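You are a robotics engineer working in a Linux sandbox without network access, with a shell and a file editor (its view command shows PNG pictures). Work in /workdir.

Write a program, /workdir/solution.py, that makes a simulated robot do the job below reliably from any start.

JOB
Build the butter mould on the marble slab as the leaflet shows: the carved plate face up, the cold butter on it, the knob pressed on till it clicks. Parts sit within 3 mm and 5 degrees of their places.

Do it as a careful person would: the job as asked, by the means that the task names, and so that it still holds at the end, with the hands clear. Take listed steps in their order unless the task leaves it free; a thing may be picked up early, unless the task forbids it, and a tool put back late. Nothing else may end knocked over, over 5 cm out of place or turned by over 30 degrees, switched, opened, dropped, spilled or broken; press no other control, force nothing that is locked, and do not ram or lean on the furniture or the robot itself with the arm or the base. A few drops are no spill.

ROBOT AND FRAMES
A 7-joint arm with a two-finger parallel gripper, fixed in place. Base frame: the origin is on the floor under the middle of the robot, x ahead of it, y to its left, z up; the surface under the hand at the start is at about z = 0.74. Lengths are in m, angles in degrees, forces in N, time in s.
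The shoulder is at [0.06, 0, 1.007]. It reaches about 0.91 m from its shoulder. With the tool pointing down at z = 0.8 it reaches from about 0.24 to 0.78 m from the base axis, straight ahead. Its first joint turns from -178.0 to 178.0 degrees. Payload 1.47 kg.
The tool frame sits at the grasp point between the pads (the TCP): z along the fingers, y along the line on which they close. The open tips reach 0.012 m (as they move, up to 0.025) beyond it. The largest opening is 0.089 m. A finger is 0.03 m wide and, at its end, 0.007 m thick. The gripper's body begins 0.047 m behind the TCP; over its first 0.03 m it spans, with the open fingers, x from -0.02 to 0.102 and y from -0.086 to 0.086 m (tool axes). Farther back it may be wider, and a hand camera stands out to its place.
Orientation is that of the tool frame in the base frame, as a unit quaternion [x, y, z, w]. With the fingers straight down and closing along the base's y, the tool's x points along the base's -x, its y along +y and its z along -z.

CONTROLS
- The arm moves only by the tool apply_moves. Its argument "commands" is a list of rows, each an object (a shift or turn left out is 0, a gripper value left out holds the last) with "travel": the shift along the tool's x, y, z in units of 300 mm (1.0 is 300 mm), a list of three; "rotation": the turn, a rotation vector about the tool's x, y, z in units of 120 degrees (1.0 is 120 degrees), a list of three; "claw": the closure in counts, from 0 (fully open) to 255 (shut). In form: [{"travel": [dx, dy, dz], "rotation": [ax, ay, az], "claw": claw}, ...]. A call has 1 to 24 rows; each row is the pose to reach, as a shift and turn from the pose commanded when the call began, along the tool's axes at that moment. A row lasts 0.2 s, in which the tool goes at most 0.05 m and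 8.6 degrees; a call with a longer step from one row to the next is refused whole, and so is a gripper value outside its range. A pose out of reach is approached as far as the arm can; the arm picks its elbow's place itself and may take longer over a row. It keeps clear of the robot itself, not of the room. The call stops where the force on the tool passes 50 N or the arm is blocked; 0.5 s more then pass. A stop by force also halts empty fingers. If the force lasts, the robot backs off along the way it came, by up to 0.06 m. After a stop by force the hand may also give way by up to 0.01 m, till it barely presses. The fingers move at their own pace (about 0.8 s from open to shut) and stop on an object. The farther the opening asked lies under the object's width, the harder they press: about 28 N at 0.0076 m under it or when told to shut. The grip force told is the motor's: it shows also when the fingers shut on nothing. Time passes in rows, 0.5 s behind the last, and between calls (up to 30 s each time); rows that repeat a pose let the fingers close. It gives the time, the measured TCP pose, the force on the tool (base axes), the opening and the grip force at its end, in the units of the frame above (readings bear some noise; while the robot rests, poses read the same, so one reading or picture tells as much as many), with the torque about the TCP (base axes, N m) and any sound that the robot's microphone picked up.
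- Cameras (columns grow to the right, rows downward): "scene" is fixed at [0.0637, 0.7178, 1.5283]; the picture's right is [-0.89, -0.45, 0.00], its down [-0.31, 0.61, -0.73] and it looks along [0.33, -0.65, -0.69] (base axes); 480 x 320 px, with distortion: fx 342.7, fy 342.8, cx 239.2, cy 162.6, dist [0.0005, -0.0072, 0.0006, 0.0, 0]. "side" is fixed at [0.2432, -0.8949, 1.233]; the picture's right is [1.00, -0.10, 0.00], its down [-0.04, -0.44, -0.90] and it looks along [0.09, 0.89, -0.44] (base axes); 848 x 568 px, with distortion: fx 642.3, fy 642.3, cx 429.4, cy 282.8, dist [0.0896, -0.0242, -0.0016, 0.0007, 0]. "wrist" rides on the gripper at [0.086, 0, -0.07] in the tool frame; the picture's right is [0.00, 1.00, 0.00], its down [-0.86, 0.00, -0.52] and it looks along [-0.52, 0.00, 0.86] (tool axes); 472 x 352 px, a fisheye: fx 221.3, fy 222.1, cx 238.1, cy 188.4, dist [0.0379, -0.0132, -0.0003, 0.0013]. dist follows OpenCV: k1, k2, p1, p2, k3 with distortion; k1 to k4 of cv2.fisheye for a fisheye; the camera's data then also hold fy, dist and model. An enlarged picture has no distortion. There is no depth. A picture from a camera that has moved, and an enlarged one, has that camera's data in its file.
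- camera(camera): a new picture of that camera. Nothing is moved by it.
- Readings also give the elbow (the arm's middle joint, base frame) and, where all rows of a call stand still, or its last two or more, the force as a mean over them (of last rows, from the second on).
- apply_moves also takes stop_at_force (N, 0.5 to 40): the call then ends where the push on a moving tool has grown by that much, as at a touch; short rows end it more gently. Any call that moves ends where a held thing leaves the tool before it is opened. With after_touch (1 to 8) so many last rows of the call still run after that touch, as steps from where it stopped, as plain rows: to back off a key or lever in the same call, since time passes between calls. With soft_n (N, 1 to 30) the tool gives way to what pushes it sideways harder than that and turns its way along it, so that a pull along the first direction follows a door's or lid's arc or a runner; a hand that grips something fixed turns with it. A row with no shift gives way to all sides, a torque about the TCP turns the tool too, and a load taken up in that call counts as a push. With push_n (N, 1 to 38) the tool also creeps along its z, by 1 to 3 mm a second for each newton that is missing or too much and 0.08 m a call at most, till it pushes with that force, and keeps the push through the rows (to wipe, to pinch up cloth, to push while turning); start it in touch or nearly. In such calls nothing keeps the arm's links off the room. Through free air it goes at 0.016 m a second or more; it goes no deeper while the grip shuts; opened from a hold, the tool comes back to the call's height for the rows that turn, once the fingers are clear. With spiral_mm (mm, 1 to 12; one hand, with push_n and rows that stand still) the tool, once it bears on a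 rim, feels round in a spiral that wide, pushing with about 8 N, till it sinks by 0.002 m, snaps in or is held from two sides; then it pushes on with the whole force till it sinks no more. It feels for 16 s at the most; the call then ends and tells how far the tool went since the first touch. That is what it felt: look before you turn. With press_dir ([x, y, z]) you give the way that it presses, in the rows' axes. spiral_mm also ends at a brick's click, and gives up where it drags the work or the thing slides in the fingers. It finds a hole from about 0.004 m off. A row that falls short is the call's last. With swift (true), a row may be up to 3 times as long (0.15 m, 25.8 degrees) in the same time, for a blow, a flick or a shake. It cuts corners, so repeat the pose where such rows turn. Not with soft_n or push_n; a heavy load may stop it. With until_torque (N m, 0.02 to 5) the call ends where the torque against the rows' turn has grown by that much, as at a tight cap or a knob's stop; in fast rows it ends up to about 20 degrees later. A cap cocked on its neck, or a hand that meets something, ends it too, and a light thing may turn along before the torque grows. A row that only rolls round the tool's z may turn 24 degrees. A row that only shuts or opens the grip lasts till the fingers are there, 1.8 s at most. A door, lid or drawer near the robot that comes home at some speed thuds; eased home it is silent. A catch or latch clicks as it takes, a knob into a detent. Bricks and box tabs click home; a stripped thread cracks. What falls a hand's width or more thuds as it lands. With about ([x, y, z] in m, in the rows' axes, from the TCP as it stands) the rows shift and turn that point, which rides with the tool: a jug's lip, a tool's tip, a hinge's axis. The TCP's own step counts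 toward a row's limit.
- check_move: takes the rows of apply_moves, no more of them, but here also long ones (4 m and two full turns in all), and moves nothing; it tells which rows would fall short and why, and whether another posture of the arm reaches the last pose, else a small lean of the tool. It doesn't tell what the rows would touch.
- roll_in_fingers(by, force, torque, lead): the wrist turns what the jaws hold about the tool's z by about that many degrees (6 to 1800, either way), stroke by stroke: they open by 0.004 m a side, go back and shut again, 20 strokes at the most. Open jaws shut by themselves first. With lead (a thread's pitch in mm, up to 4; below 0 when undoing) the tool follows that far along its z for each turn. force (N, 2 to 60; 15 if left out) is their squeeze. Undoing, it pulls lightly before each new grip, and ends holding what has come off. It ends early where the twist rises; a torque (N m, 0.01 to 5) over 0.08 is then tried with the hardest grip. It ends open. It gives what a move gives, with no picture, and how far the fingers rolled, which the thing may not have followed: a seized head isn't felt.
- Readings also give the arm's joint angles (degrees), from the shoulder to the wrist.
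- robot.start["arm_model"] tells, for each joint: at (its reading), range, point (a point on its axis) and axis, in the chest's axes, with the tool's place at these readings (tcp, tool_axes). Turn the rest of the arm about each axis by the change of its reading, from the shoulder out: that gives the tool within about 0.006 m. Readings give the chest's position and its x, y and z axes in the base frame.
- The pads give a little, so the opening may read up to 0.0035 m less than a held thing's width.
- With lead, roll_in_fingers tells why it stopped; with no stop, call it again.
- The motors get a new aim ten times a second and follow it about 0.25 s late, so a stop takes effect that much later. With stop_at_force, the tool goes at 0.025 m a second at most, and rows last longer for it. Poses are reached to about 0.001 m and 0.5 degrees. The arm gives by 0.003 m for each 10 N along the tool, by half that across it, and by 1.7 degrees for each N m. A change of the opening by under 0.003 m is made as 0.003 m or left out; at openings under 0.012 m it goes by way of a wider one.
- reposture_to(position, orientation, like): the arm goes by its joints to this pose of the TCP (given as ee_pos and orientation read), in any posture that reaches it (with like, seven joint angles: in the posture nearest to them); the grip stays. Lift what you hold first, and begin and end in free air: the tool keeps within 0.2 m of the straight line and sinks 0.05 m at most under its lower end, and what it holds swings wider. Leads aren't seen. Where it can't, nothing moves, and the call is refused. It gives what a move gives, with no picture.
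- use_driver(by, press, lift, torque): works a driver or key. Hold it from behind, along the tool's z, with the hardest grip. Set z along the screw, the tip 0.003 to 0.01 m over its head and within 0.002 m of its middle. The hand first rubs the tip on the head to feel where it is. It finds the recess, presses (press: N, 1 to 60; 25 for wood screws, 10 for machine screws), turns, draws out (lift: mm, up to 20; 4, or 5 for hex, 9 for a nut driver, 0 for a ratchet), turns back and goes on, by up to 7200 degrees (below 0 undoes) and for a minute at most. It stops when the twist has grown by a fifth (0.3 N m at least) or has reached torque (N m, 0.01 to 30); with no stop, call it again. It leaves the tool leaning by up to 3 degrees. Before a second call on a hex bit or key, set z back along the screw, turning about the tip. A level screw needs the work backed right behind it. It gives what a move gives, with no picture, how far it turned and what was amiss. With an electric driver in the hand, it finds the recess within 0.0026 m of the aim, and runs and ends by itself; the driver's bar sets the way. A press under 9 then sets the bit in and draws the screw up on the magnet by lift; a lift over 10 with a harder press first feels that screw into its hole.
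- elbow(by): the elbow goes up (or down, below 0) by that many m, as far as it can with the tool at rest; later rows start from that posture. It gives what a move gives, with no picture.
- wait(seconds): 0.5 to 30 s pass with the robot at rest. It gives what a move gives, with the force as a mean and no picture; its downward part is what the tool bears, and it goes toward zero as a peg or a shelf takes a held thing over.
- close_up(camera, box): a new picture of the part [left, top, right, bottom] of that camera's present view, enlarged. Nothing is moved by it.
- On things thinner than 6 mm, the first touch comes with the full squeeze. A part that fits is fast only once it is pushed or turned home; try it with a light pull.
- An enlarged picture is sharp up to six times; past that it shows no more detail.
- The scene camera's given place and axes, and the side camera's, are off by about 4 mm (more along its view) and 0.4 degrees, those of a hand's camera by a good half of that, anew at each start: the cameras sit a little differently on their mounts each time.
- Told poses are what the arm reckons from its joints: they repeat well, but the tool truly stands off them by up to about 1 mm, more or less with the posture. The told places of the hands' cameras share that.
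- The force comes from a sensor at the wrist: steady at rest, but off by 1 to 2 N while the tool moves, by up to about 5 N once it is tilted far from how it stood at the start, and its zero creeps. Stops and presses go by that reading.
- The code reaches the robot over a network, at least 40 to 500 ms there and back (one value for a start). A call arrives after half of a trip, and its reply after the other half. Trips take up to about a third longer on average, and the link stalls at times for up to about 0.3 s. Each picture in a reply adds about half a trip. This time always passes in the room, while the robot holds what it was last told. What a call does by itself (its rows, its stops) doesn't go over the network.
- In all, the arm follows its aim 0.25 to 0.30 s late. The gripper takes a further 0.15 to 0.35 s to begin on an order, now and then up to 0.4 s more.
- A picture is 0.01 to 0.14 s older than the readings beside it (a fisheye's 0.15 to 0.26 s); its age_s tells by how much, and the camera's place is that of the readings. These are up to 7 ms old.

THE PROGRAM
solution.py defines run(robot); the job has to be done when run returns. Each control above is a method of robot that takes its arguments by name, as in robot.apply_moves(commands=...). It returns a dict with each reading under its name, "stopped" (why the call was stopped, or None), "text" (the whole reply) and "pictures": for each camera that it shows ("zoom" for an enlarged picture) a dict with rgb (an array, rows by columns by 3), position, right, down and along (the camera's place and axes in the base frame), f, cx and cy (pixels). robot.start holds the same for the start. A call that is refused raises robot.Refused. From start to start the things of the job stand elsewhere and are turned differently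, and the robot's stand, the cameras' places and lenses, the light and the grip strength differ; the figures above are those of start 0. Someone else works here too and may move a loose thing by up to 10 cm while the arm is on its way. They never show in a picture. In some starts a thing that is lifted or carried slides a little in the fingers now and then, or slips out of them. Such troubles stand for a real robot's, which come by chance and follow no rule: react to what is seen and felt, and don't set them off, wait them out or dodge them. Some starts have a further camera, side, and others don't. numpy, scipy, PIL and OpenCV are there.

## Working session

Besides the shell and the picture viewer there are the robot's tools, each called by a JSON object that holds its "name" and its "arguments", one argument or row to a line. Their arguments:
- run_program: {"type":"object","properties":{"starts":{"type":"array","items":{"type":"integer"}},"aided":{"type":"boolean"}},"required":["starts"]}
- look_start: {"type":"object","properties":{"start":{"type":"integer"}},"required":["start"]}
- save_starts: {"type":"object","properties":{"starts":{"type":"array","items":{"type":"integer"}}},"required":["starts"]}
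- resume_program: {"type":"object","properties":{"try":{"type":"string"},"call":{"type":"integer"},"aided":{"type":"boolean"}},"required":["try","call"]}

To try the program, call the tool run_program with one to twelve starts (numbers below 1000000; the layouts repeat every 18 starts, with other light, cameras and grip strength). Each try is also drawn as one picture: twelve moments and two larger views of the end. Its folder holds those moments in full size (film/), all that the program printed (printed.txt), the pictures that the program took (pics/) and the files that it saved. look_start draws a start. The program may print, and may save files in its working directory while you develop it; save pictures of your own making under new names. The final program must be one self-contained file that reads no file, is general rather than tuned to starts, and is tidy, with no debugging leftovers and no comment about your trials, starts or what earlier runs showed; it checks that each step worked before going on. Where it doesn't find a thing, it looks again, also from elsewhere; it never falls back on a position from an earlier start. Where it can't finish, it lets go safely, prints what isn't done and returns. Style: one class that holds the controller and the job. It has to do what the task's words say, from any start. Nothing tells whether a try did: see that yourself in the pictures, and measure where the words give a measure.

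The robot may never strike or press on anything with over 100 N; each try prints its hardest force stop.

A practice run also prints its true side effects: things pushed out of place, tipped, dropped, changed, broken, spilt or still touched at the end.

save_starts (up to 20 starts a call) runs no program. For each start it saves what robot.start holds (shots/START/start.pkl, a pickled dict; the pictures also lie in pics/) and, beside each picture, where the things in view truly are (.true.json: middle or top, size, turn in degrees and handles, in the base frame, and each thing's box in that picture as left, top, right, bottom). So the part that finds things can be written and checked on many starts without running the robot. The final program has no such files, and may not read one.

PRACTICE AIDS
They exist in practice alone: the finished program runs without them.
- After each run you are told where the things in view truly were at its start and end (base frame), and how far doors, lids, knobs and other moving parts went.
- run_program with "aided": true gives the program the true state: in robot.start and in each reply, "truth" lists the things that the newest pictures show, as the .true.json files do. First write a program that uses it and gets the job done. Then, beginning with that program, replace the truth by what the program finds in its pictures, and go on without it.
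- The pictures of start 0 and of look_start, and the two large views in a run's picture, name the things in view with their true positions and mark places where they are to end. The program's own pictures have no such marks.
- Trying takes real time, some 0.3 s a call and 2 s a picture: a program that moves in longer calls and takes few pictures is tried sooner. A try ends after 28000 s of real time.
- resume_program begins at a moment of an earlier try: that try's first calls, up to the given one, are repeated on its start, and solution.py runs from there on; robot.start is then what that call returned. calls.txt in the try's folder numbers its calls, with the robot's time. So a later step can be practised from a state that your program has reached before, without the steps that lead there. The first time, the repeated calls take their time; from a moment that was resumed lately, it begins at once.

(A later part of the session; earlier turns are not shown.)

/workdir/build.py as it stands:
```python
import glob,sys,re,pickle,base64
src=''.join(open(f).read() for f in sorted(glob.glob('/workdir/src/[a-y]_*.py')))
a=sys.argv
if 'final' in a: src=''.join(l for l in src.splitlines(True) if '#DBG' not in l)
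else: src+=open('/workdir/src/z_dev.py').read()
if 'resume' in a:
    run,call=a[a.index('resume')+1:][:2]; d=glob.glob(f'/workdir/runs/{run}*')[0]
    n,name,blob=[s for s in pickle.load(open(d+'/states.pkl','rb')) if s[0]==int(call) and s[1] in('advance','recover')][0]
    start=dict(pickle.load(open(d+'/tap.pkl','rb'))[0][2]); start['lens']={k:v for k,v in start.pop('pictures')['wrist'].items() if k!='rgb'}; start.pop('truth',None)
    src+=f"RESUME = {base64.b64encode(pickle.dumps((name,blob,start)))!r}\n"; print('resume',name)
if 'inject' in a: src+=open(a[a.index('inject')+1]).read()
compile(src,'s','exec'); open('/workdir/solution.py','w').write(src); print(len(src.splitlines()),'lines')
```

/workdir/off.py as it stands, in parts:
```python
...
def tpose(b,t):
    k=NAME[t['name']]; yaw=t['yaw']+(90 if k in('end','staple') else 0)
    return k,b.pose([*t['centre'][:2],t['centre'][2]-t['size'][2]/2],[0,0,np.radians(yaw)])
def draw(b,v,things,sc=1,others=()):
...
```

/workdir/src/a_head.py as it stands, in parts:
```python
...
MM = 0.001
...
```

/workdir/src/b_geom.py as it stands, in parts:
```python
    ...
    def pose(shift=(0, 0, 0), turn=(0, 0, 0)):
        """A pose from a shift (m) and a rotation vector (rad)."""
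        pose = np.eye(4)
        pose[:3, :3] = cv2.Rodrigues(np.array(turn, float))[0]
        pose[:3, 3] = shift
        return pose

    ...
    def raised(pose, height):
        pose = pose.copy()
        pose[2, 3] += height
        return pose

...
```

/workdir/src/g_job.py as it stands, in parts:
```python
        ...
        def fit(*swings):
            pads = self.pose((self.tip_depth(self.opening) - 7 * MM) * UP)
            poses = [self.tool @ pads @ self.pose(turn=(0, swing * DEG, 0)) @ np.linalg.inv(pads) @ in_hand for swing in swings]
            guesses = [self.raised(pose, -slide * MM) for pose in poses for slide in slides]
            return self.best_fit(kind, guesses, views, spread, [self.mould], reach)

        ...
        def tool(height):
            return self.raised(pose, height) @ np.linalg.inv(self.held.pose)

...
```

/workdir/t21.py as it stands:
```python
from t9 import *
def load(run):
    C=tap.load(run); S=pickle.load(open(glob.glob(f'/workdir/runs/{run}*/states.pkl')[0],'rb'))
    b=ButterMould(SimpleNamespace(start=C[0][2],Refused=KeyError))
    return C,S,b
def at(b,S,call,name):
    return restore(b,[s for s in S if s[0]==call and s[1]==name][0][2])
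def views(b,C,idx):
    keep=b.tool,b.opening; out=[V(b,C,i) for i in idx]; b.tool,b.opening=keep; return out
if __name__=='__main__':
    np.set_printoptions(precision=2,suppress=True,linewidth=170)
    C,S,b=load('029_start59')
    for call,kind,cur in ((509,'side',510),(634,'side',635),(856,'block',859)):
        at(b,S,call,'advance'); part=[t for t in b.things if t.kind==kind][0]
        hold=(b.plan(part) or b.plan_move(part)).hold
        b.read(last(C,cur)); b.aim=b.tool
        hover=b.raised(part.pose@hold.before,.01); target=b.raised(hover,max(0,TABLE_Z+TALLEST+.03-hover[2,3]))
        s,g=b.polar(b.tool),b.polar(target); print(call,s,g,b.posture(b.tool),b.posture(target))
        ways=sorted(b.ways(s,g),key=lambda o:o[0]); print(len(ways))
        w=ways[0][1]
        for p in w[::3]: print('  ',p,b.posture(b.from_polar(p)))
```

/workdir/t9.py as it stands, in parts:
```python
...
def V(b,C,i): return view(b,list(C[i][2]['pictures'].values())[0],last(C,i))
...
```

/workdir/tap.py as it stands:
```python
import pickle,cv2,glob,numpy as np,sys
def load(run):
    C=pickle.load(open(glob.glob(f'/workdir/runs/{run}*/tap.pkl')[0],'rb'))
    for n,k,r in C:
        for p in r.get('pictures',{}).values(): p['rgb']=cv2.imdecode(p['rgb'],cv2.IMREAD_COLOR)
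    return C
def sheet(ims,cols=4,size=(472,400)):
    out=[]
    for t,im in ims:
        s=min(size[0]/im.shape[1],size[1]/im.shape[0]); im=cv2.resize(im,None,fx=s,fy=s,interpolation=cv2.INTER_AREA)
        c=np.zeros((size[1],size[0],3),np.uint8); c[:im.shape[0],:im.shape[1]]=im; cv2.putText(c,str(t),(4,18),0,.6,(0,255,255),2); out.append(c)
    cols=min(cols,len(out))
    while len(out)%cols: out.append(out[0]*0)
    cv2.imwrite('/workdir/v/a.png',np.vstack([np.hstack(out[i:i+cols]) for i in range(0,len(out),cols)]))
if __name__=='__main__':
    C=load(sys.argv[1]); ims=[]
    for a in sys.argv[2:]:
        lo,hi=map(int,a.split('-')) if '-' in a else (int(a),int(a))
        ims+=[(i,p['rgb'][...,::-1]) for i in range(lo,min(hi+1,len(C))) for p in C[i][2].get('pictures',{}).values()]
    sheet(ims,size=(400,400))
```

{"name": "resume_program", "arguments": {
  "try": "035_start105",
  "call": 270,
  "aided": true
}}

```text
start 105: the program ran to its end; ended at 1214 s after 289 calls; force stops 0; side effects: none; picture: runs/038_start105/film.png
truly, at the start (base frame, m): marble slab middle [0.525, 0.043, 0.761], turned 76.0 degrees; grooved side middle [0.434, 0.31, 0.773], turned 60.0 degrees; end board middle [0.648, 0.274, 0.773], turned -122.0 degrees; brass staple middle [0.302, -0.243, 0.752], turned 150.0 degrees; grooved side middle [0.323, 0.291, 0.773], turned 101.0 degrees; end board middle [0.625, 0.219, 0.773], turned -93.0 degrees; brass staple middle [0.646, -0.243, 0.752], turned 172.0 degrees; carved plate middle [0.323, -0.108, 0.746], turned -79.0 degrees; cold butter middle [0.396, -0.327, 0.766], turned -116.0 degrees; pressing block middle [0.4, -0.17, 0.756], turned -89.0 degrees; wooden knob middle [0.34, 0.014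, 0.757], turned 45.0 degrees
truly, at the end (base frame, m): marble slab middle [0.525, 0.043, 0.761], turned 76.0 degrees; grooved side middle [0.558, 0.034, 0.797], turned -104.0 degrees; end board middle [0.51, -0.014, 0.797], turned -105.0 degrees; brass staple middle [0.543, 0.119, 0.826], turned 75.0 degrees; grooved side middle [0.491, 0.052, 0.797], turned 76.0 degrees; end board middle [0.539, 0.1, 0.797], turned -105.0 degrees; brass staple middle [0.505, -0.033, 0.826], turned -105.0 degrees; carved plate middle [0.525, 0.044, 0.77], turned 76.0 degrees; cold butter middle [0.526, 0.043, 0.797], turned -104.0 degrees; pressing block middle [0.525, 0.044, 0.834], turned -104.0 degrees; wooden knob middle [0.525, 0.044, 0.859], turned 61.0 degrees; leaflet middle [0.808, -0.08, 0.873], turned -94.0 degrees; staple rest middle [0.51, -0.36, 0.751], turned -90.0 degrees
Looking again: the staple slipped out of the fingers.
The butter mould is built.
```

```bash
cd /workdir && python3 build.py
```

```text
1966 lines
```

{"name": "run_program", "arguments": {
  "starts": [108,109,110,111,112,113,114,115,116,117,118,119],
  "aided": true
}}

```text
start 108: the program ran to its end; ended at 509 s after 330 calls; force stops 0; side effects: none; picture: runs/039_start108/film.png
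truly, at the start (base frame, m): marble slab middle [0.471, 0.11, 0.761], turned 80.0 degrees; grooved side middle [0.311, 0.238, 0.773], turned 108.0 degrees; end board middle [0.624, 0.295, 0.773], turned -79.0 degrees; brass staple middle [0.555, -0.271, 0.752], turned -127.0 degrees; grooved side middle [0.519, 0.47, 0.773], turned 9.0 degrees; end board middle [0.543, 0.372, 0.773], turned -54.0 degrees; brass staple middle [0.287, -0.132, 0.752], turned -89.0 degrees; carved plate middle [0.505, -0.132, 0.746], turned 128.0 degrees; cold butter middle [0.342, -0.404, 0.765], turned 58.0 degrees; pressing block middle [0.304, 0.046, 0.756], turned -73.0 degrees; wooden knob middle [0.279, -0.06, 0.757], turned -127.0 degrees; staple rest middle [0.46, -0.26, 0.751], turned -90.0 degrees; butter tile middle [0.335, -0.319, 0.743], turned -86.0 degrees; leaflet middle [0.708, 0.04, 0.873], turned -84.0 degrees
truly, at the end (base frame, m): marble slab middle [0.471, 0.11, 0.761], turned 80.0 degrees; grooved side middle [0.436, 0.116, 0.797], turned 80.0 degrees; end board middle [0.481, 0.169, 0.797], turned 80.0 degrees; brass staple middle [0.457, 0.034, 0.826], turned -100.0 degrees; grooved side middle [0.505, 0.104, 0.797], turned -100.0 degrees; end board middle [0.46, 0.052, 0.797], turned -100.0 degrees; brass staple middle [0.484, 0.187, 0.826], turned -100.0 degrees; carved plate middle [0.47, 0.11, 0.77], turned 79.0 degrees; cold butter middle [0.472, 0.111, 0.797], turned 80.0 degrees; pressing block middle [0.471, 0.111, 0.834], turned -100.0 degrees; wooden knob middle [0.471, 0.111, 0.859], turned -107.0 degrees; leaflet middle [0.708, 0.04, 0.873], turned -84.0 degrees
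The butter mould is built.

start 109: the program ran to its end; ended at 498 s after 296 calls; force stops 0; side effects: none; picture: runs/039_start109/film.png
truly, at the start (base frame, m): marble slab middle [0.253, 0.358, 0.761], turned 126.0 degrees; grooved side middle [0.009, 0.518, 0.773], turned -60.0 degrees; end board middle [0.118, 0.72, 0.773], turned -6.0 degrees; brass staple middle [0.41, 0.435, 0.752], turned 176.0 degrees; grooved side middle [0.231, 0.617, 0.773], turned -137.0 degrees; end board middle [0.089, 0.644, 0.773], turned -58.0 degrees; brass staple middle [0.661, 0.308, 0.752], turned 57.0 degrees; carved plate middle [0.382, 0.118, 0.746], turned 142.0 degrees; cold butter middle [0.553, 0.098, 0.767], turned -150.0 degrees; pressing block middle [0.34, 0.573, 0.756], turned 114.0 degrees; wooden knob middle [0.512, 0.388, 0.757], turned -157.0 degrees; leaflet middle [0.437, 0.715, 0.873], turned -45.0 degrees
truly, at the end (base frame, m): marble slab middle [0.253, 0.358, 0.761], turned 126.0 degrees; grooved side middle [0.282, 0.379, 0.797], turned -54.0 degrees; end board middle [0.288, 0.31, 0.797], turned -54.0 degrees; brass staple middle [0.299, 0.295, 0.826], turned 126.0 degrees; grooved side middle [0.225, 0.338, 0.797], turned 126.0 degrees; end board middle [0.218, 0.406, 0.797], turned -54.0 degrees; brass staple middle [0.207, 0.421, 0.826], turned 125.0 degrees; carved plate middle [0.253, 0.358, 0.77], turned 126.0 degrees; cold butter middle [0.253, 0.359, 0.797], turned -53.0 degrees; pressing block middle [0.254, 0.359, 0.834], turned 126.0 degrees; wooden knob middle [0.254, 0.359, 0.859], turned -151.0 degrees
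The butter mould is built.

start 110: the program ran to its end; ended at 569 s after 298 calls; force stops 0; side effects: none; picture: runs/039_start110/film.png
truly, at the start (base frame, m): marble slab middle [0.529, -0.078, 0.761], turned 1.0 degrees; grooved side middle [0.486, 0.152, 0.773], turned 48.0 degrees; end board middle [0.599, 0.105, 0.773], turned -93.0 degrees; brass staple middle [0.551, -0.228, 0.752], turned 72.0 degrees; grooved side middle [0.439, 0.324, 0.773], turned 134.0 degrees; end board middle [0.575, 0.029, 0.773], turned -85.0 degrees; brass staple middle [0.654, -0.346, 0.752], turned -125.0 degrees; carved plate middle [0.445, -0.333, 0.746], turned 30.0 degrees; cold butter middle [0.411, -0.55, 0.766], turned 46.0 degrees; pressing block middle [0.544, -0.338, 0.756], turned -89.0 degrees; wooden knob middle [0.363, -0.231, 0.757], turned 168.0 degrees
truly, at the end (base frame, m): marble slab middle [0.529, -0.078, 0.761], turned 1.0 degrees; grooved side middle [0.529, -0.044, 0.797], turned 1.0 degrees; end board middle [0.471, -0.079, 0.797], turned -179.0 degrees; brass staple middle [0.608, -0.077, 0.826], turned 0.0 degrees; grooved side middle [0.53, -0.113, 0.797], turned -179.0 degrees; end board middle [0.589, -0.078, 0.797], turned -179.0 degrees; brass staple middle [0.452, -0.079, 0.826], turned -179.0 degrees; carved plate middle [0.529, -0.078, 0.77], turned 1.0 degrees; cold butter middle [0.529, -0.079, 0.797], turned -179.0 degrees; pressing block middle [0.53, -0.078, 0.834], turned 1.0 degrees; wooden knob middle [0.53, -0.078, 0.859], turned -161.0 degrees; leaflet middle [0.846, -0.01, 0.873], turned -83.0 degrees
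The butter mould is built.

start 111: the program ran to its end; ended at 534 s after 360 calls; force stops 0; side effects: none; picture: runs/039_start111/film.png
truly, at the start (base frame, m): marble slab middle [0.446, 0.06, 0.761], turned 176.0 degrees; grooved side middle [0.332, 0.28, 0.773], turned 81.0 degrees; end board middle [0.563, 0.309, 0.773], turned -70.0 degrees; brass staple middle [0.411, -0.171, 0.752], turned -59.0 degrees; grooved side middle [0.577, 0.403, 0.773], turned 175.0 degrees; end board middle [0.458, 0.203, 0.773], turned -70.0 degrees; brass staple middle [0.343, -0.388, 0.756], turned -105.0 degrees; carved plate middle [0.31, -0.125, 0.746], turned 89.0 degrees; cold butter middle [0.669, -0.318, 0.761], turned 86.0 degrees; pressing block middle [0.538, -0.347, 0.756], turned 101.0 degrees; wooden knob middle [0.278, -0.237, 0.757], turned 69.0 degrees; staple rest middle [0.46, -0.36, 0.751], turned -90.0 degrees; leaflet middle [0.768, 0.017, 0.873], turned -77.0 degrees; butter tile middle [0.358, -0.404, 0.743], turned -93.0 degrees
truly, at the end (base frame, m): marble slab middle [0.446, 0.06, 0.761], turned 176.0 degrees; grooved side middle [0.449, 0.095, 0.797], turned -4.0 degrees; end board middle [0.506, 0.057, 0.797], turned 176.0 degrees; brass staple middle [0.369, 0.066, 0.826], turned -4.0 degrees; grooved side middle [0.444, 0.025, 0.797], turned 176.0 degrees; end board middle [0.388, 0.064, 0.797], turned -4.0 degrees; brass staple middle [0.524, 0.055, 0.826], turned -4.0 degrees; carved plate middle [0.446, 0.06, 0.77], turned 176.0 degrees; cold butter middle [0.446, 0.06, 0.797], turned 176.0 degrees; pressing block middle [0.446, 0.061, 0.834], turned 176.0 degrees; wooden knob middle [0.446, 0.061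, 0.859], turned 125.0 degrees; leaflet middle [0.768, 0.017, 0.873], turned -77.0 degrees
The butter mould is built.

start 112: the program ran to its end; ended at 816 s after 397 calls; force stops 0; side effects: none; picture: runs/039_start112/film.png
truly, at the start (base frame, m): marble slab middle [0.463, 0.092, 0.761], turned -16.0 degrees; grooved side middle [0.426, 0.353, 0.773], turned -86.0 degrees; end board middle [0.63, 0.251, 0.773], turned -61.0 degrees; brass staple middle [0.642, -0.114, 0.752], turned -3.0 degrees; grooved side middle [0.338, 0.326, 0.773], turned -107.0 degrees; end board middle [0.51, 0.297, 0.773], turned -102.0 degrees; brass staple middle [0.552, -0.426, 0.752], turned -61.0 degrees; carved plate middle [0.393, -0.115, 0.746], turned -62.0 degrees; cold butter middle [0.3, -0.355, 0.765], turned 92.0 degrees; pressing block middle [0.517, -0.16, 0.756], turned -40.0 degrees; wooden knob middle [0.687, -0.345, 0.757], turned 109.0 degrees; staple rest middle [0.51, -0.31, 0.751], turned -90.0 degrees; leaflet middle [0.791, -0.035, 0.873], turned -89.0 degrees; butter tile middle [0.352, -0.315, 0.743], turned -86.0 degrees
truly, at the end (base frame, m): marble slab middle [0.463, 0.092, 0.761], turned -16.0 degrees; grooved side middle [0.473, 0.125, 0.797], turned -16.0 degrees; end board middle [0.406, 0.108, 0.797], turned -16.0 degrees; brass staple middle [0.389, 0.114, 0.826], turned -16.0 degrees; grooved side middle [0.454, 0.058, 0.797], turned 164.0 degrees; end board middle [0.521, 0.076, 0.797], turned 164.0 degrees; brass staple middle [0.539, 0.07, 0.826], turned -16.0 degrees; carved plate middle [0.463, 0.092, 0.77], turned -16.0 degrees; cold butter middle [0.463, 0.093, 0.797], turned 164.0 degrees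; pressing block middle [0.464, 0.092, 0.834], turned -16.0 degrees; wooden knob middle [0.464, 0.092, 0.859], turned 160.0 degrees; leaflet middle [0.791, -0.035, 0.873], turned -89.0 degrees
Looking again: the staple slipped out of the fingers.
The butter mould is built.

start 113: the program ran to its end; ended at 717 s after 429 calls; force stops 0; side effects: none; picture: runs/039_start113/film.png
truly, at the start (base frame, m): marble slab middle [0.55, 0.002, 0.761], turned -111.0 degrees; grooved side middle [0.367, 0.014, 0.773], turned 97.0 degrees; end board middle [0.589, 0.298, 0.773], turned -83.0 degrees; brass staple middle [0.473, -0.49, 0.756], turned -175.0 degrees; grooved side middle [0.431, 0.215, 0.773], turned 20.0 degrees; end board middle [0.591, 0.194, 0.773], turned -101.0 degrees; brass staple middle [0.676, -0.299, 0.752], turned 99.0 degrees; carved plate middle [0.477, -0.278, 0.746], turned 41.0 degrees; cold butter middle [0.351, -0.453, 0.761], turned 88.0 degrees; pressing block middle [0.756, -0.376, 0.756], turned -178.0 degrees; wooden knob middle [0.606, -0.203, 0.757], turned -143.0 degrees
truly, at the end (base frame, m): marble slab middle [0.55, 0.002, 0.761], turned -111.0 degrees; grooved side middle [0.517, 0.014, 0.797], turned 69.0 degrees; end board middle [0.529, -0.052, 0.797], turned -111.0 degrees; brass staple middle [0.578, 0.075, 0.826], turned -111.0 degrees; grooved side middle [0.583, -0.01, 0.797], turned -111.0 degrees; end board middle [0.57, 0.057, 0.797], turned -111.0 degrees; brass staple middle [0.522, -0.07, 0.826], turned 69.0 degrees; carved plate middle [0.55, 0.002, 0.77], turned 69.0 degrees; cold butter middle [0.55, 0.003, 0.797], turned 69.0 degrees; pressing block middle [0.551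, 0.002, 0.834], turned -111.0 degrees; wooden knob middle [0.551, 0.002, 0.859], turned -102.0 degrees; leaflet middle [0.871, -0.103, 0.873], turned -86.0 degrees; staple rest middle [0.56, -0.41, 0.751], turned -90.0 degrees
Looking again: the knob slipped out of the fingers.
Looking again: the knob is not where it was.
The butter mould is built.

start 114: the program ran to its end; ended at 726 s after 399 calls; force stops 0; side effects: none; picture: runs/039_start114/film.png
truly, at the start (base frame, m): marble slab middle [0.514, -0.004, 0.761], turned 90.0 degrees; grooved side middle [0.547, 0.339, 0.773], turned 180.0 degrees; end board middle [0.475, 0.24, 0.773], turned -111.0 degrees; brass staple middle [0.344, -0.207, 0.752], turned 105.0 degrees; grooved side middle [0.342, 0.189, 0.773], turned 103.0 degrees; end board middle [0.467, 0.187, 0.773], turned -93.0 degrees; brass staple middle [0.637, -0.311, 0.752], turned 113.0 degrees; carved plate middle [0.525, -0.252, 0.746], turned -178.0 degrees; cold butter middle [0.35, -0.38, 0.766], turned 173.0 degrees; pressing block middle [0.36, -0.048, 0.756], turned -131.0 degrees; wooden knob middle [0.66, -0.14, 0.757], turned -30.0 degrees; butter tile middle [0.403, -0.369, 0.743], turned -103.0 degrees; staple rest middle [0.51, -0.41, 0.751], turned -90.0 degrees; leaflet middle [0.825, -0.074, 0.873], turned -95.0 degrees
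truly, at the end (base frame, m): marble slab middle [0.514, -0.004, 0.761], turned 90.0 degrees; grooved side middle [0.55, -0.004, 0.797], turned -90.0 degrees; end board middle [0.515, -0.063, 0.797], turned -89.0 degrees; brass staple middle [0.515, -0.082, 0.826], turned 91.0 degrees; grooved side middle [0.48, -0.004, 0.797], turned 90.0 degrees; end board middle [0.514, 0.055, 0.797], turned -90.0 degrees; brass staple middle [0.514, 0.074, 0.826], turned -90.0 degrees; carved plate middle [0.515, -0.004, 0.77], turned -90.0 degrees; cold butter middle [0.515, -0.004, 0.797], turned -90.0 degrees; pressing block middle [0.515, -0.005, 0.834], turned -90.0 degrees; wooden knob middle [0.515, -0.005, 0.859], turned 1.0 degrees; leaflet middle [0.825, -0.074, 0.873], turned -95.0 degrees
Looking again: the block slipped out of the fingers.
Looking again: the block is not where it was.
Looking again: the block is not where it was.
The butter mould is built.

start 115: the program ran to its end; ended at 756 s after 425 calls; force stops 0; side effects: none; picture: runs/039_start115/film.png
truly, at the start (base frame, m): marble slab middle [0.434, 0.1, 0.761], turned -20.0 degrees; grooved side middle [0.321, 0.317, 0.773], turned -57.0 degrees; end board middle [0.505, 0.412, 0.773], turned -101.0 degrees; brass staple middle [0.514, -0.279, 0.756], turned -147.0 degrees; grooved side middle [0.447, 0.363, 0.773], turned -90.0 degrees; end board middle [0.529, 0.313, 0.773], turned -60.0 degrees; brass staple middle [0.269, -0.189, 0.752], turned 27.0 degrees; carved plate middle [0.394, -0.125, 0.746], turned -104.0 degrees; cold butter middle [0.305, -0.349, 0.766], turned 68.0 degrees; pressing block middle [0.626, -0.223, 0.756], turned 67.0 degrees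; wooden knob middle [0.606, -0.075, 0.757], turned 177.0 degrees; staple rest middle [0.465, -0.296, 0.751], turned -105.0 degrees; butter tile middle [0.359, -0.282, 0.743], turned -94.0 degrees
truly, at the end (base frame, m): marble slab middle [0.434, 0.1, 0.761], turned -20.0 degrees; grooved side middle [0.447, 0.133, 0.797], turned -20.0 degrees; end board middle [0.491, 0.079, 0.797], turned 159.0 degrees; brass staple middle [0.508, 0.073, 0.826], turned 159.0 degrees; grooved side middle [0.423, 0.067, 0.797], turned 160.0 degrees; end board middle [0.38, 0.12, 0.797], turned -20.0 degrees; brass staple middle [0.362, 0.127, 0.826], turned 160.0 degrees; carved plate middle [0.435, 0.1, 0.77], turned 160.0 degrees; cold butter middle [0.435, 0.101, 0.797], turned 159.0 degrees; pressing block middle [0.434, 0.1, 0.834], turned 160.0 degrees; wooden knob middle [0.434, 0.1, 0.859], turned -173.0 degrees; leaflet middle [0.751, 0.227, 0.873], turned -86.0 degrees
Looking again: the plate slipped out of the fingers.
Looking again: the staple slipped out of the fingers.
The butter mould is built.

start 116: the program ran to its end; ended at 625 s after 367 calls; force stops 0; side effects: none; picture: runs/039_start116/film.png
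truly, at the start (base frame, m): marble slab middle [0.472, 0.066, 0.761], turned -169.0 degrees; grooved side middle [0.392, 0.374, 0.773], turned -107.0 degrees; end board middle [0.6, 0.348, 0.773], turned -88.0 degrees; brass staple middle [0.51, -0.214, 0.752], turned -149.0 degrees; grooved side middle [0.466, 0.295, 0.773], turned -91.0 degrees; end board middle [0.523, 0.2, 0.773], turned -89.0 degrees; brass staple middle [0.545, -0.084, 0.752], turned -127.0 degrees; carved plate middle [0.61, -0.321, 0.746], turned -95.0 degrees; cold butter middle [0.305, -0.169, 0.761], turned -90.0 degrees; pressing block middle [0.429, -0.102, 0.756], turned 8.0 degrees; wooden knob middle [0.422, -0.505, 0.757], turned 174.0 degrees
truly, at the end (base frame, m): marble slab middle [0.472, 0.066, 0.761], turned -169.0 degrees; grooved side middle [0.479, 0.032, 0.797], turned -169.0 degrees; end board middle [0.531, 0.078, 0.797], turned -169.0 degrees; brass staple middle [0.396, 0.052, 0.826], turned -168.0 degrees; grooved side middle [0.466, 0.101, 0.797], turned 11.0 degrees; end board middle [0.415, 0.055, 0.797], turned -169.0 degrees; brass staple middle [0.55, 0.082, 0.826], turned -169.0 degrees; carved plate middle [0.472, 0.066, 0.77], turned 11.0 degrees; cold butter middle [0.472, 0.066, 0.797], turned 11.0 degrees; pressing block middle [0.473, 0.067, 0.834], turned 11.0 degrees; wooden knob middle [0.473, 0.067, 0.859], turned -109.0 degrees; leaflet middle [0.807, -0.071, 0.873], turned -91.0 degrees; staple rest middle [0.51, -0.36, 0.751], turned -90.0 degrees
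Looking again: the end slipped out of the fingers.
The butter mould is built.

start 117: the program ran to its end; ended at 789 s after 382 calls; force stops 0; side effects: none; picture: runs/039_start117/film.png
truly, at the start (base frame, m): marble slab middle [0.381, 0.091, 0.761], turned -84.0 degrees; grooved side middle [0.48, 0.465, 0.773], turned 77.0 degrees; end board middle [0.568, 0.427, 0.773], turned -68.0 degrees; brass staple middle [0.698, -0.274, 0.752], turned 136.0 degrees; grooved side middle [0.658, 0.367, 0.773], turned 89.0 degrees; end board middle [0.514, 0.295, 0.773], turned -86.0 degrees; brass staple middle [0.43, -0.38, 0.752], turned -47.0 degrees; carved plate middle [0.603, -0.066, 0.746], turned -165.0 degrees; cold butter middle [0.315, -0.285, 0.765], turned -175.0 degrees; pressing block middle [0.537, 0.185, 0.756], turned -114.0 degrees; wooden knob middle [0.403, -0.175, 0.757], turned -177.0 degrees; leaflet middle [0.823, 0.111, 0.873], turned -85.0 degrees
truly, at the end (base frame, m): marble slab middle [0.381, 0.091, 0.761], turned -84.0 degrees; grooved side middle [0.416, 0.095, 0.797], turned -84.0 degrees; end board middle [0.374, 0.15, 0.797], turned -84.0 degrees; brass staple middle [0.388, 0.014, 0.826], turned 97.0 degrees; grooved side middle [0.345, 0.088, 0.797], turned 96.0 degrees; end board middle [0.387, 0.033, 0.797], turned -83.0 degrees; brass staple middle [0.372, 0.17, 0.826], turned -84.0 degrees; carved plate middle [0.381, 0.092, 0.77], turned -84.0 degrees; cold butter middle [0.382, 0.09, 0.797], turned -84.0 degrees; pressing block middle [0.379, 0.091, 0.834], turned -84.0 degrees; wooden knob middle [0.379, 0.091, 0.859], turned -141.0 degrees
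Looking again: the staple slipped out of the fingers.
The butter mould is built.

start 118: the program ran to its end; ended at 586 s after 322 calls; force stops 0; side effects: none; picture: runs/039_start118/film.png
truly, at the start (base frame, m): marble slab middle [0.591, -0.147, 0.761], turned -84.0 degrees; grooved side middle [0.419, 0.275, 0.773], turned 116.0 degrees; end board middle [0.718, 0.221, 0.773], turned -100.0 degrees; brass staple middle [0.666, -0.362, 0.752], turned -13.0 degrees; grooved side middle [0.515, 0.219, 0.773], turned -99.0 degrees; end board middle [0.585, 0.179, 0.773], turned -103.0 degrees; brass staple middle [0.556, -0.534, 0.752], turned 10.0 degrees; carved plate middle [0.375, -0.282, 0.746], turned -84.0 degrees; cold butter middle [0.421, -0.127, 0.761], turned 121.0 degrees; pressing block middle [0.357, -0.492, 0.756], turned -91.0 degrees; wooden knob middle [0.401, 0.034, 0.757], turned 165.0 degrees; butter tile middle [0.44, -0.42, 0.743], turned -90.0 degrees; staple rest middle [0.56, -0.41, 0.751], turned -90.0 degrees
truly, at the end (base frame, m): marble slab middle [0.591, -0.147, 0.761], turned -84.0 degrees; grooved side middle [0.556, -0.15, 0.797], turned 97.0 degrees; end board middle [0.584, -0.088, 0.797], turned -84.0 degrees; brass staple middle [0.6, -0.225, 0.826], turned 95.0 degrees; grooved side middle [0.626, -0.143, 0.797], turned -83.0 degrees; end board middle [0.598, -0.206, 0.797], turned -85.0 degrees; brass staple middle [0.582, -0.07, 0.826], turned 96.0 degrees; carved plate middle [0.592, -0.147, 0.77], turned -84.0 degrees; cold butter middle [0.592, -0.147, 0.797], turned 97.0 degrees; pressing block middle [0.592, -0.147, 0.834], turned -83.0 degrees; wooden knob middle [0.592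, -0.147, 0.859], turned 142.0 degrees; leaflet middle [0.861, -0.035, 0.873], turned -95.0 degrees; staple rest middle [0.56, -0.41, 0.751], turned -90.0 degrees; butter tile middle [0.44, -0.42, 0.743], turned -90.0 degrees
The butter mould is built.

start 119: the program ran to its end; ended at 775 s after 475 calls; force stops 0; side effects: none; picture: runs/039_start119/film.png
truly, at the start (base frame, m): marble slab middle [0.535, -0.033, 0.761], turned 85.0 degrees; grooved side middle [0.404, 0.099, 0.773], turned -85.0 degrees; end board middle [0.512, 0.239, 0.773], turned -60.0 degrees; brass staple middle [0.303, -0.38, 0.752], turned 121.0 degrees; grooved side middle [0.444, 0.367, 0.773], turned -143.0 degrees; end board middle [0.586, 0.177, 0.773], turned -104.0 degrees; brass staple middle [0.334, -0.112, 0.752], turned 57.0 degrees; carved plate middle [0.347, -0.261, 0.746], turned 70.0 degrees; cold butter middle [0.487, -0.533, 0.761], turned 14.0 degrees; pressing block middle [0.514, -0.263, 0.756], turned -61.0 degrees; wooden knob middle [0.621, -0.22, 0.757], turned -105.0 degrees; staple rest middle [0.51, -0.41, 0.751], turned -90.0 degrees; butter tile middle [0.39, -0.42, 0.743], turned -90.0 degrees
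truly, at the end (base frame, m): marble slab middle [0.535, -0.033, 0.761], turned 85.0 degrees; grooved side middle [0.57, -0.036, 0.797], turned -95.0 degrees; end board middle [0.53, -0.092, 0.797], turned -95.0 degrees; brass staple middle [0.528, -0.11, 0.826], turned 84.0 degrees; grooved side middle [0.5, -0.029, 0.797], turned 85.0 degrees; end board middle [0.541, 0.026, 0.797], turned -96.0 degrees; brass staple middle [0.542, 0.044, 0.826], turned -95.0 degrees; carved plate middle [0.535, -0.033, 0.77], turned 85.0 degrees; cold butter middle [0.537, -0.032, 0.797], turned 85.0 degrees; pressing block middle [0.535, -0.033, 0.834], turned -95.0 degrees; wooden knob middle [0.535, -0.033, 0.859], turned -80.0 degrees; leaflet middle [0.811, -0.022, 0.873], turned -85.0 degrees
Looking again: the butter slipped out of the fingers.
Looking again: the staple is not where it was.
Looking again: the staple slipped out of the fingers.
The butter mould is built.
```

```bash
cd /workdir && cat st.py; cat > t60.py <<'EOF'
import pickle,glob,sys,numpy as np
np.set_printoptions(precision=1,suppress=True,linewidth=200)
for pre in sys.argv[1:]:
  for d in sorted(glob.glob(f'runs/{pre}*')):
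    C=pickle.load(open(d+'/tap.pkl','rb'))
    T=[c[2]['truth'] for c in C if c[2].get('truth')][-1]
    s=[t for t in T if 'slab' in t['name']][0]; y=np.radians(s['yaw']); R=np.array([[np.cos(y),np.sin(y)],[-np.sin(y),np.cos(y)]])
    out=[]
    for t in T:
        nom={'grooved side':(0,35),'end board':(59.2,0),'brass staple':(78,0),'carved plate':(0,0),'cold butter':(0,0),'pressing block':(0,0),'wooden knob':(0,0)}.get(t['name'])
        if nom is None: continue
        p=R@(np.array(t['centre'][:2])-s['centre'][:2])*1000; e=np.abs(p)-nom
        out.append(f"{t['name'].split()[1][:5]} {np.hypot(*e):.1f}")
    print(d[5:],T[0]['centre'],' '.join(out))
EOF
python3 t60.py 039; grep -h -E "BUILT (butter|plate)" runs/039*/log.txt | tr '\n' ';'
```

```text
import glob,re,sys
for f in sorted(glob.glob(f'runs/{sys.argv[1]}*/log.txt')):
    L=open(f).read().split('\n'); on=False
    print(f)
    out=[]
    for l in L:
        if ' PLAN ' in l or ' MOVE ' in l:
            if out: print('   ',' '.join(out)); out=[]
            on=f' {sys.argv[2]} ' in l
            if on: out=[' '.join(l.split()[:2])]
        if on:
            m=re.match(r'\s*(\d+) held (\S+) \[(.*)\]',l)
            if m:
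                v=[float(x) for x in m.group(3).split()]; out.append(f"H{m.group(2)[1:4]}({v[0]:.1f},{v[1]:.1f},{v[2]:.1f},p{v[4]:.1f})")
            m=re.match(r'\s*(\d+) lowered (\S+) (\S+) (\S+)',l)
            if m: out.append(f"L{float(m.group(4)):.1f}")
    if out: print('   ',' '.join(out))
039_start108 [0.471, 0.11, 0.761] side 0.5 board 0.8 stapl 0.9 side 0.5 board 0.8 stapl 0.6 plate 1.0 butte 1.4 block 1.0 knob 1.0
039_start109 [0.253, 0.358, 0.761] side 0.8 board 0.2 stapl 0.2 side 0.7 board 0.2 stapl 0.2 plate 0.0 butte 1.0 block 1.4 knob 1.4
039_start110 [0.529, -0.078, 0.761] side 1.2 board 1.2 stapl 1.1 side 0.4 board 1.3 stapl 1.1 plate 0.0 butte 1.0 block 1.0 knob 1.0
039_start111 [0.446, 0.06, 0.761] side 0.6 board 1.5 stapl 1.0 side 0.4 board 1.1 stapl 0.5 plate 0.0 butte 0.0 block 1.0 knob 1.0
039_start112 [0.463, 0.092, 0.761] side 0.7 board 0.3 stapl 1.1 side 0.7 board 1.1 stapl 1.1 plate 0.0 butte 1.0 block 1.0 knob 1.0
039_start113 [0.55, 0.002, 0.761] side 0.6 board 1.3 stapl 0.2 side 0.6 board 1.2 stapl 0.8 plate 0.0 butte 1.0 block 1.0 knob 1.0
039_start114 [0.514, -0.004, 0.761] side 1.0 board 1.0 stapl 1.0 side 1.0 board 0.2 stapl 0.0 plate 1.0 butte 1.0 block 1.4 knob 1.4
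039_start115 [0.434, 0.1, 0.761] side 1.0 board 1.6 stapl 0.8 side 1.0 board 1.6 stapl 1.3 plate 1.0 butte 1.4 block 0.0 knob 0.0
039_start116 [0.472, 0.066, 0.761] side 0.5 board 1.1 stapl 1.0 side 0.9 board 1.2 stapl 1.8 plate 0.0 butte 0.0 block 1.4 knob 1.4
039_start117 [0.381, 0.091, 0.761] side 0.4 board 0.8 stapl 1.3 side 1.4 board 0.9 stapl 1.7 plate 1.0 butte 1.4 block 2.0 knob 2.0
039_start118 [0.591, -0.147, 0.761] side 0.7 board 0.8 stapl 0.9 side 0.4 board 0.8 stapl 1.0 plate 1.0 butte 1.0 block 1.0 knob 1.0
039_start119 [0.535, -0.033, 0.761] side 0.1 board 0.2 stapl 0.7 side 1.0 board 0.8 stapl 0.7 plate 0.0 butte 2.2 block 0.0 knob 0.0
  88 BUILT plate 0.312 -0.223 False; 112 BUILT butter 0.737 -0.0219 False;  60 BUILT plate 0.462 0.00634 False;  85 BUILT butter 0.393 0.0222 False;  64 BUILT plate 0.326 0.13 False;  90 BUILT butter 0.831 0.0504 False;  62 BUILT plate 0.175 -0.138 False;  85 BUILT butter 0.49 -0.0382 False;  58 BUILT plate 0.152 -0.0645 False;  81 BUILT butter 0.699 -0.0855 False;  58 BUILT plate 0.762 -0.247 False;  84 BUILT butter 0.509 -0.0907 False;  58 BUILT plate 0.551 -0.0404 False;  81 BUILT butter 0.607 -0.0498 False;  97 BUILT plate 0.306 -0.0705 False; 120 BUILT butter 0.709 -0.0383 False;  86 BUILT plate 0.379 0.0109 False; 112 BUILT butter 0.778 -0.0651 False;  68 BUILT plate 0.638 -0.0685 False;  92 BUILT butter 1.28 0.0597 False;  72 BUILT plate 0.626 -0.0525 False;  95 BUILT butter 0.409 0.025 False;  60 BUILT plate 0.472 -0.0798 False; 124 BUILT butter 0.806 -0.0921 False;
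```

```bash
cd /workdir && for r in 113 114 119; do echo == $r; grep -B6 -A14 -E "INTERRUPTED.*not where" runs/039_start$r/log.txt | grep -v -E "review|member" | cut -c1-170; done
```

```text
== 113
 331 grip 33.7 15.7
 332 held 0.839 [-1.54 -0.30 0.03 0.06 0.51 -0.00]
 336 held 0.858 [1.12 0.09 -0.08 0.29 -0.48 -0.00]
 338 stopped stopped in row 8: the force on the tool changed by [0.5554, -0.2379, 0.7753] [0.5, -0.1, 0.2]
 338 put down [-0.76 0.68 0.40 0.09 0.16 0.21] [0.5, -0.1, 0.2]
 341 refit knob 0.338 [0.01 0.26 -6.24 1.03 -0.00 -0.00]
 341 INTERRUPTED the knob is not where it was
 359 locate knob 0.81/96 0.81/95 0.29/-13 0.83/99 0.82/97 0.81/95 0.81/96 0.81/96 0.81/96 0.82/97 0.82/96
 367 elbow [8.0, 18.7, -41.5, 112.1, 15.0, 54.5, 121.4] None
 368 located knob 0.876 226 [546.06 -251.50 754.65] [-0.95 0.01 0.30]
 368 MOVE knob 10.5 [9.56 0.00 41.55 173.87 0.00 -46.59] 0.052 [0.00 0.00 1.00] [515.00 -245.10]
== 114
 268 located block 0.926 648 [395.84 -22.98 751.89] [-0.00 -0.00 1.00]
 268 PLAN block 8.69 [-24.00 0.00 36.62 180.00 0.00 0.00] 0.058 0 0
 271 elbow [10.9, -13.8, -19.7, 154.1, -7.3, 39.1, -87.4] None
 272 refit block 0.943 [-0.02 -0.16 0.09 0.00 0.08 -0.02]
 274 refit block 0.94 [-0.05 0.07 -0.24 -0.02 0.04 0.00]
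 276 stopped stopped in row 6: the force on the tool changed by [0.3937, -0.0467, 0.7775] [-0.5, -0.4, 0.9]
 276 INTERRUPTED the block is not where it was
 294 locate block 0.86/298 0.86/299 0.35/-33 0.86/297 0.86/298 0.86/296 0.86/299 0.85/293 0.62/99 0.62/99 0.62/100
 300 elbow [-37.0, -15.7, 28.4, 145.6, 10.0, 48.6, 32.7] None
 303 located block 0.93 648 [395.86 -22.88 752.02] [-0.00 -0.01 1.00]
 303 PLAN block 8.57 [-24.00 -0.00 36.62 0.00 180.00 0.00] 0.058 0 180
 306 refit block 0.942 [-0.00 -0.25 -0.05 -0.00 -0.08 0.06]
 308 refit block 0.934 [0.31 -0.07 -0.29 0.01 -0.08 -0.00]
 310 stopped stopped in row 7: the force on the tool changed by [0.3945, -0.047, 0.7777] [-1.6, -0.1, 1.2]
 310 INTERRUPTED the block is not where it was
 328 locate block 0.84/286 0.84/287 0.34/-35 0.85/288 0.84/285 0.85/291 0.60/94 0.61/100 0.61/98 0.00/-inf 0.61/98
 336 located block 0.908 648 [395.79 -22.93 752.08] [-0.00 -0.00 1.00]
 336 PLAN block 9.14 [-27.22 0.00 38.48 179.56 0.00 12.56] 0.058 0 0
 339 refit block 0.94 [-0.12 -0.13 -0.05 -0.01 0.03 0.01]
== 119
 230 held 0.723 [0.13 -0.59 0.89 0.00 -0.34 0.25]
 235 held 0.791 [-0.02 0.25 -22.19 -0.00 -0.02 -0.05]
 235 mould 0.787 [0.18 -0.61 0.01 0.01 0.01 -0.12]
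 238 lowered -2.5 0.21 -2.08 [-0.7, -0.4, -0.4]
 242 mould 0.807 [0.32 -0.14 0.26 -0.00 -0.01 -0.11]
 242 inspect staple 0.424 [-0.20 5.05 0.36 -0.07 -0.01 -0.22]
 242 INTERRUPTED the staple is not where it was
 261 locate staple 0.51/28 0.73/120 0.85/52 0.82/146 0.82/145 0.61/75 0.62/62 0.81/142 0.81/143 0.82/144 0.65/87
 269 located staple 0.907 436 [566.27 113.56 763.55] [0.33 0.93 -0.16]
 269 MOVE staple 64.1 [-6.78 23.20 20.50 -15.70 -119.27 119.27] 0.027 [0.00 1.00 0.00] [490.83 238.75]
 272 refit staple 0.909 [-0.37 -0.32 -0.14 -0.29 0.08 0.23]
```

```bash
cd /workdir && sed -n '/ PLAN staple/,/ 242 INTERR/p' runs/039_start119/log.txt | head -30; cat calls.py | head -20; python3 calls.py 039_start119 225 243; python3 tap.py 039_start119 230-235
```

```text
 218 PLAN staple 7.2e-05 [-0.00 -0.00 37.12 0.00 180.00 0.00] 0.032 1 0
 220   review staple 112 0.806 0.346
 220   review block 162 0.889 0.328
 220   review knob 57 0.803 0.38
 220   review staple 0 0 0.344
 223 refit staple 0.924 [-0.95 -0.17 -0.04 -0.00 -0.02 -0.08]
 225 refit staple 0.913 [-0.44 -0.06 -0.18 -0.00 0.01 0.05]
 229 grip 13.9 8.3
 230 held 0.723 [0.13 -0.59 0.89 0.00 -0.34 0.25]
 235 held 0.791 [-0.02 0.25 -22.19 -0.00 -0.02 -0.05]
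 235 mould 0.787 [0.18 -0.61 0.01 0.01 0.01 -0.12]
 238 lowered -2.5 0.21 -2.08 [-0.7, -0.4, -0.4]
 242 mould 0.807 [0.32 -0.14 0.26 -0.00 -0.01 -0.11]
 242 inspect staple 0.424 [-0.20 5.05 0.36 -0.07 -0.01 -0.22]
 242 INTERRUPTED the staple is not where it was
 288 PLAN staple 0.139 [0.00 0.00 37.12 180.00 0.00 0.00] 0.032 0 180
 292 refit staple 0.926 [0.33 -0.21 -0.12 -0.00 -0.01 0.65]
 294 refit staple 0.883 [1.10 0.15 -0.05 -0.00 0.01 0.05]
 298 grip 13.9 8.4
 299 held 0.834 [-0.06 0.74 -0.17 -0.00 0.17 0.19]
 304 held 0.874 [-0.28 -0.26 0.50 0.01 0.64 -0.02]
 304 mould 0.826 [0.00 -0.50 -0.73 -0.02 0.06 -0.07]
 307 lowered 8 1.05 8.5 [-0.9, -0.4, -0.6]
 311 mould 0.804 [0.29 -0.26 -0.38 0.01 0.02 0.02]
 311 inspect staple 0.876 [-0.33 0.04 -0.12 -0.00 0.89 -0.33]
 311 BUILT staple 0.38 -0.119 False
 311 MOVE staple 42.4 [-1.26 24.70 20.50 -29.58 110.40 -110.40] 0.027 [-1.00 0.00 0.00] [438.75 234.17]
 314 refit staple 0.932 [0.37 -0.01 -0.17 0.01 0.02 0.03]
 316 refit staple 0.917 [-0.81 -0.16 0.27 0.00 0.04 -0.03]
 320 grip 8.7 17.2
import tap,sys
C=tap.load(sys.argv[1]); lo,hi=map(int,sys.argv[2].split('-')); name=sys.argv[3] if len(sys.argv)>3 else None
for i in range(lo,min(hi+1,len(C))):
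    n,k,r=C[i]
    if 'ee_pos' in r: print(i,n[:5],r['t'],r['ee_pos'],r['contact_force'],r['wrist_torque'],r['width'],r['finger_force'],len(k.get('commands',[])),(r['stopped'] or '')[:48],[l for l in r['text'].split('\n') if 'sound' in l or 'hear' in l])
    else: print(i,n,r.get('refused',''))
    if name:
        for t in r.get('truth',[]):
            if name in t['name']: print('      ',t['centre'],t['yaw'],t['tilt'],t['foot_top_z'])Traceback (most recent call last):
  File "/workdir/calls.py", line 2, in <module>
    C=tap.load(sys.argv[1]); lo,hi=map(int,sys.argv[2].split('-')); name=sys.argv[3] if len(sys.argv)>3 else None
                             ^^^^^
ValueError: not enough values to unpack (expected 2, got 1)
```

View /workdir/v/a.png

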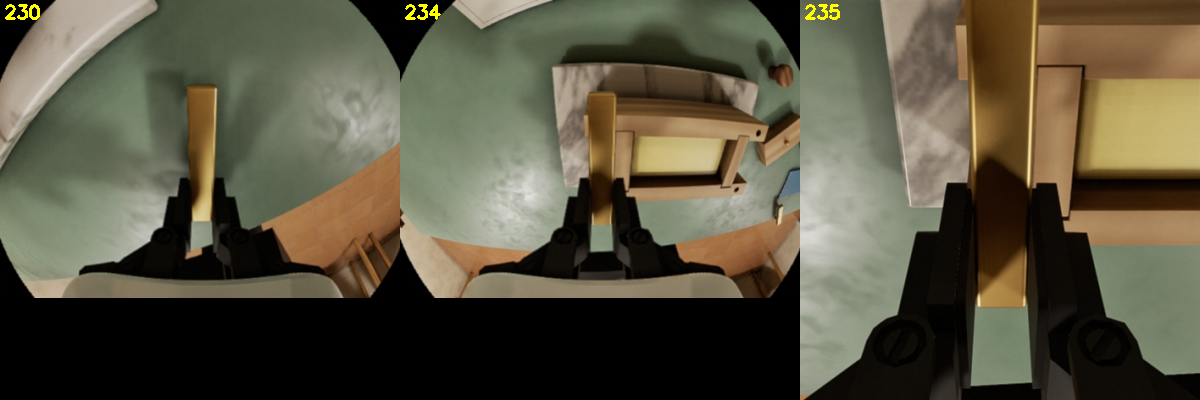

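```bash
cd /workdir && python3 calls.py 039_start119 228-243 brass; cat > t61.py <<'EOF'
from t21 import *
np.set_printoptions(precision=2,suppress=True,linewidth=190)
C,S,b=load('039_start119'); b.tied=1
at(b,S,218,'advance')
vs=[V(b,C,i) for i in (234,235)]
T=[tpose(b,t)[1] for t in C[234][2]['truth'] if 'brass' in t['name']]; P=max(T,key=lambda p:p[2,3])
print(b.mmdeg(np.linalg.inv(b.tool)@P))
G=b.tool@np.linalg.inv(b.pose(np.array([0,0,37.12])*MM,(0,np.pi,0)))
print(b.mmdeg(np.linalg.inv(G)@P))
axes=np.eye(3); spread=np.r_[axes @ (0.4, 1.5, 3), axes @ (0.5, 1.5, 0.8)]
ims=[]
for s in range(0,25,3):
    f=b.fit('staple',b.raised(G,-s*MM),vs,spread,[b.mould],2*MM); print(s,round(f.support,2),f.samples,round(f.merit),b.mmdeg(np.linalg.inv(G)@f.pose))
    if s in(3,21): ims+=[(s,draw(b,v,[f],2 if v is vs[0] else 1)) for v in vs]
tap.sheet(ims,cols=4,size=(480,560))
EOF
OMP_NUM_THREADS=1 python3 t61.py
```

```text
228 apply 373.3 [0.3348, -0.1119, 0.777] [-0.7, -0.2, 0.2] [0.04, -0.1, 0.01] 0.0159 0.0 2  []
       [0.303, -0.38, 0.752] 121.0 0 [0.74, 0.765]
       [0.36, -0.128, 0.752] 57.0 0 [0.74, 0.765]
229 apply 374.7 [0.3348, -0.1119, 0.7769] [-0.8, -0.4, 0.2] [0.07, -0.11, 0.0] 0.0139 8.3 2  []
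       [0.303, -0.38, 0.752] 121.0 0 [0.74, 0.765]
       [0.36, -0.128, 0.752] 57.0 0 [0.74, 0.765]
230 camera 
       [0.303, -0.38, 0.752] 121.0 0 [0.74, 0.765]
       [0.36, -0.128, 0.752] 57.0 0 [0.74, 0.765]
231 apply 376.5 [0.3349, -0.1124, 0.7916] [-0.4, -0.3, -0.7] [0.07, -0.04, -0.01] 0.0139 8.0 5  []
       [0.303, -0.38, 0.752] 121.0 0 [0.74, 0.765]
       [0.36, -0.128, 0.767] 57.0 0 [0.755, 0.78]
232 apply 381.3 [0.542, 0.0444, 0.893] [-0.9, 0.1, -0.7] [0.01, -0.08, 0.0] 0.0139 8.9 20  []
       [0.303, -0.38, 0.752] 121.0 0 [0.74, 0.765]
       [0.567, 0.042, 0.867] 84.0 2 [0.853, 0.881]
233 apply 382.3 [0.5418, 0.0446, 0.8932] [-0.7, 0.0, -0.6] [0.01, -0.08, 0.0] 0.0139 7.9 2  []
       [0.303, -0.38, 0.752] 121.0 0 [0.74, 0.765]
       [0.567, 0.042, 0.868] 84.0 2 [0.854, 0.881]
234 camera 
       [0.303, -0.38, 0.752] 121.0 0 [0.74, 0.765]
       [0.567, 0.042, 0.868] 84.0 2 [0.854, 0.881]
235 close_up 
       [0.303, -0.38, 0.752] 121.0 0 [0.74, 0.765]
       [0.567, 0.042, 0.867] 84.0 2 [0.854, 0.881]
236 apply 384.6 [0.5419, 0.0446, 0.8929] [-0.7, -0.1, -0.8] [0.03, -0.07, 0.0] 0.0139 28.2 2  []
       [0.303, -0.38, 0.752] 121.0 0 [0.74, 0.765]
       [0.567, 0.042, 0.867] 84.0 2 [0.853, 0.881]
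237 apply 385.7 [0.5423, 0.0454, 0.8915] [-0.3, 0.1, -0.5] [0.01, -0.01, 0.0] 0.0139 27.7 2  []
       [0.303, -0.38, 0.752] 121.0 0 [0.74, 0.765]
       [0.567, 0.043, 0.866] 84.0 2 [0.852, 0.88]
238 apply 387.7 [0.5426, 0.0458, 0.8696] [-0.7, -0.4, -0.4] [0.08, -0.08, 0.0] 0.0139 27.8 7  []
       [0.303, -0.38, 0.752] 121.0 0 [0.74, 0.765]
       [0.567, 0.043, 0.844] 84.0 2 [0.83, 0.858]
239 apply 389.1 [0.5426, 0.0458, 0.8698] [-0.7, 0.0, 0.2] [0.04, -0.1, -0.01] 0.0223 0.1 2  []
       [0.303, -0.38, 0.752] 121.0 0 [0.74, 0.765]
       [0.551, 0.052, 0.807] 163.0 80 [0.761, 0.853]
240 apply 390.8 [0.5428, 0.0456, 0.8943] [-0.6, -0.4, -0.1] [0.08, -0.09, 0.0] 0.0223 0.0 5  []
       [0.303, -0.38, 0.752] 121.0 0 [0.74, 0.765]
       [0.567, 0.113, 0.764] -95.0 102 [0.74, 0.788]
241 camera 
       [0.303, -0.38, 0.752] 121.0 0 [0.74, 0.765]
       [0.567, 0.113, 0.764] -95.0 102 [0.74, 0.788]
242 close_up 
       [0.303, -0.38, 0.752] 121.0 0 [0.74, 0.765]
       [0.567, 0.113, 0.764] -95.0 102 [0.74, 0.788]
243 apply 392.8 [0.5428, 0.0456, 0.894] [-0.4, -0.1, 0.0] [0.04, -0.06, 0.0] 0.0371 0.0 2  []
       [0.303, -0.38, 0.752] 121.0 0 [0.74, 0.765]
       [0.567, 0.113, 0.764] -95.0 102 [0.74, 0.788]
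[ 25.03   0.19  37.9   -0.78 179.54  -0.04]
[-25.03   0.19  -0.78   0.02  -0.46  -0.5 ]
0 0.55 94 16 [ 0.06 -0.98 -0.82  0.01 -0.17  0.23]
3 0.58 92 18 [ 0.04 -0.89 -3.06  0.01 -0.04  0.2 ]
6 0.62 88 20 [ 0.06 -0.64 -6.24  0.   -0.06  0.22]
9 0.57 96 18 [ 0.09 -1.17 -9.29  0.01 -0.05  0.2 ]
12 0.6 94 20 [  0.09  -1.02 -11.8    0.     0.01   0.25]
15 0.66 82 22 [  0.14  -0.05 -15.32   0.    -0.06   0.05]
18 0.79 94 37 [  0.07  -0.37 -20.69   0.     0.14   0.14]
21 0.79 96 38 [  0.25  -0.4  -21.03   0.    -0.22   0.09]
24 0.79 94 38 [  0.42  -0.4  -21.4    0.    -0.52   0.09]
```

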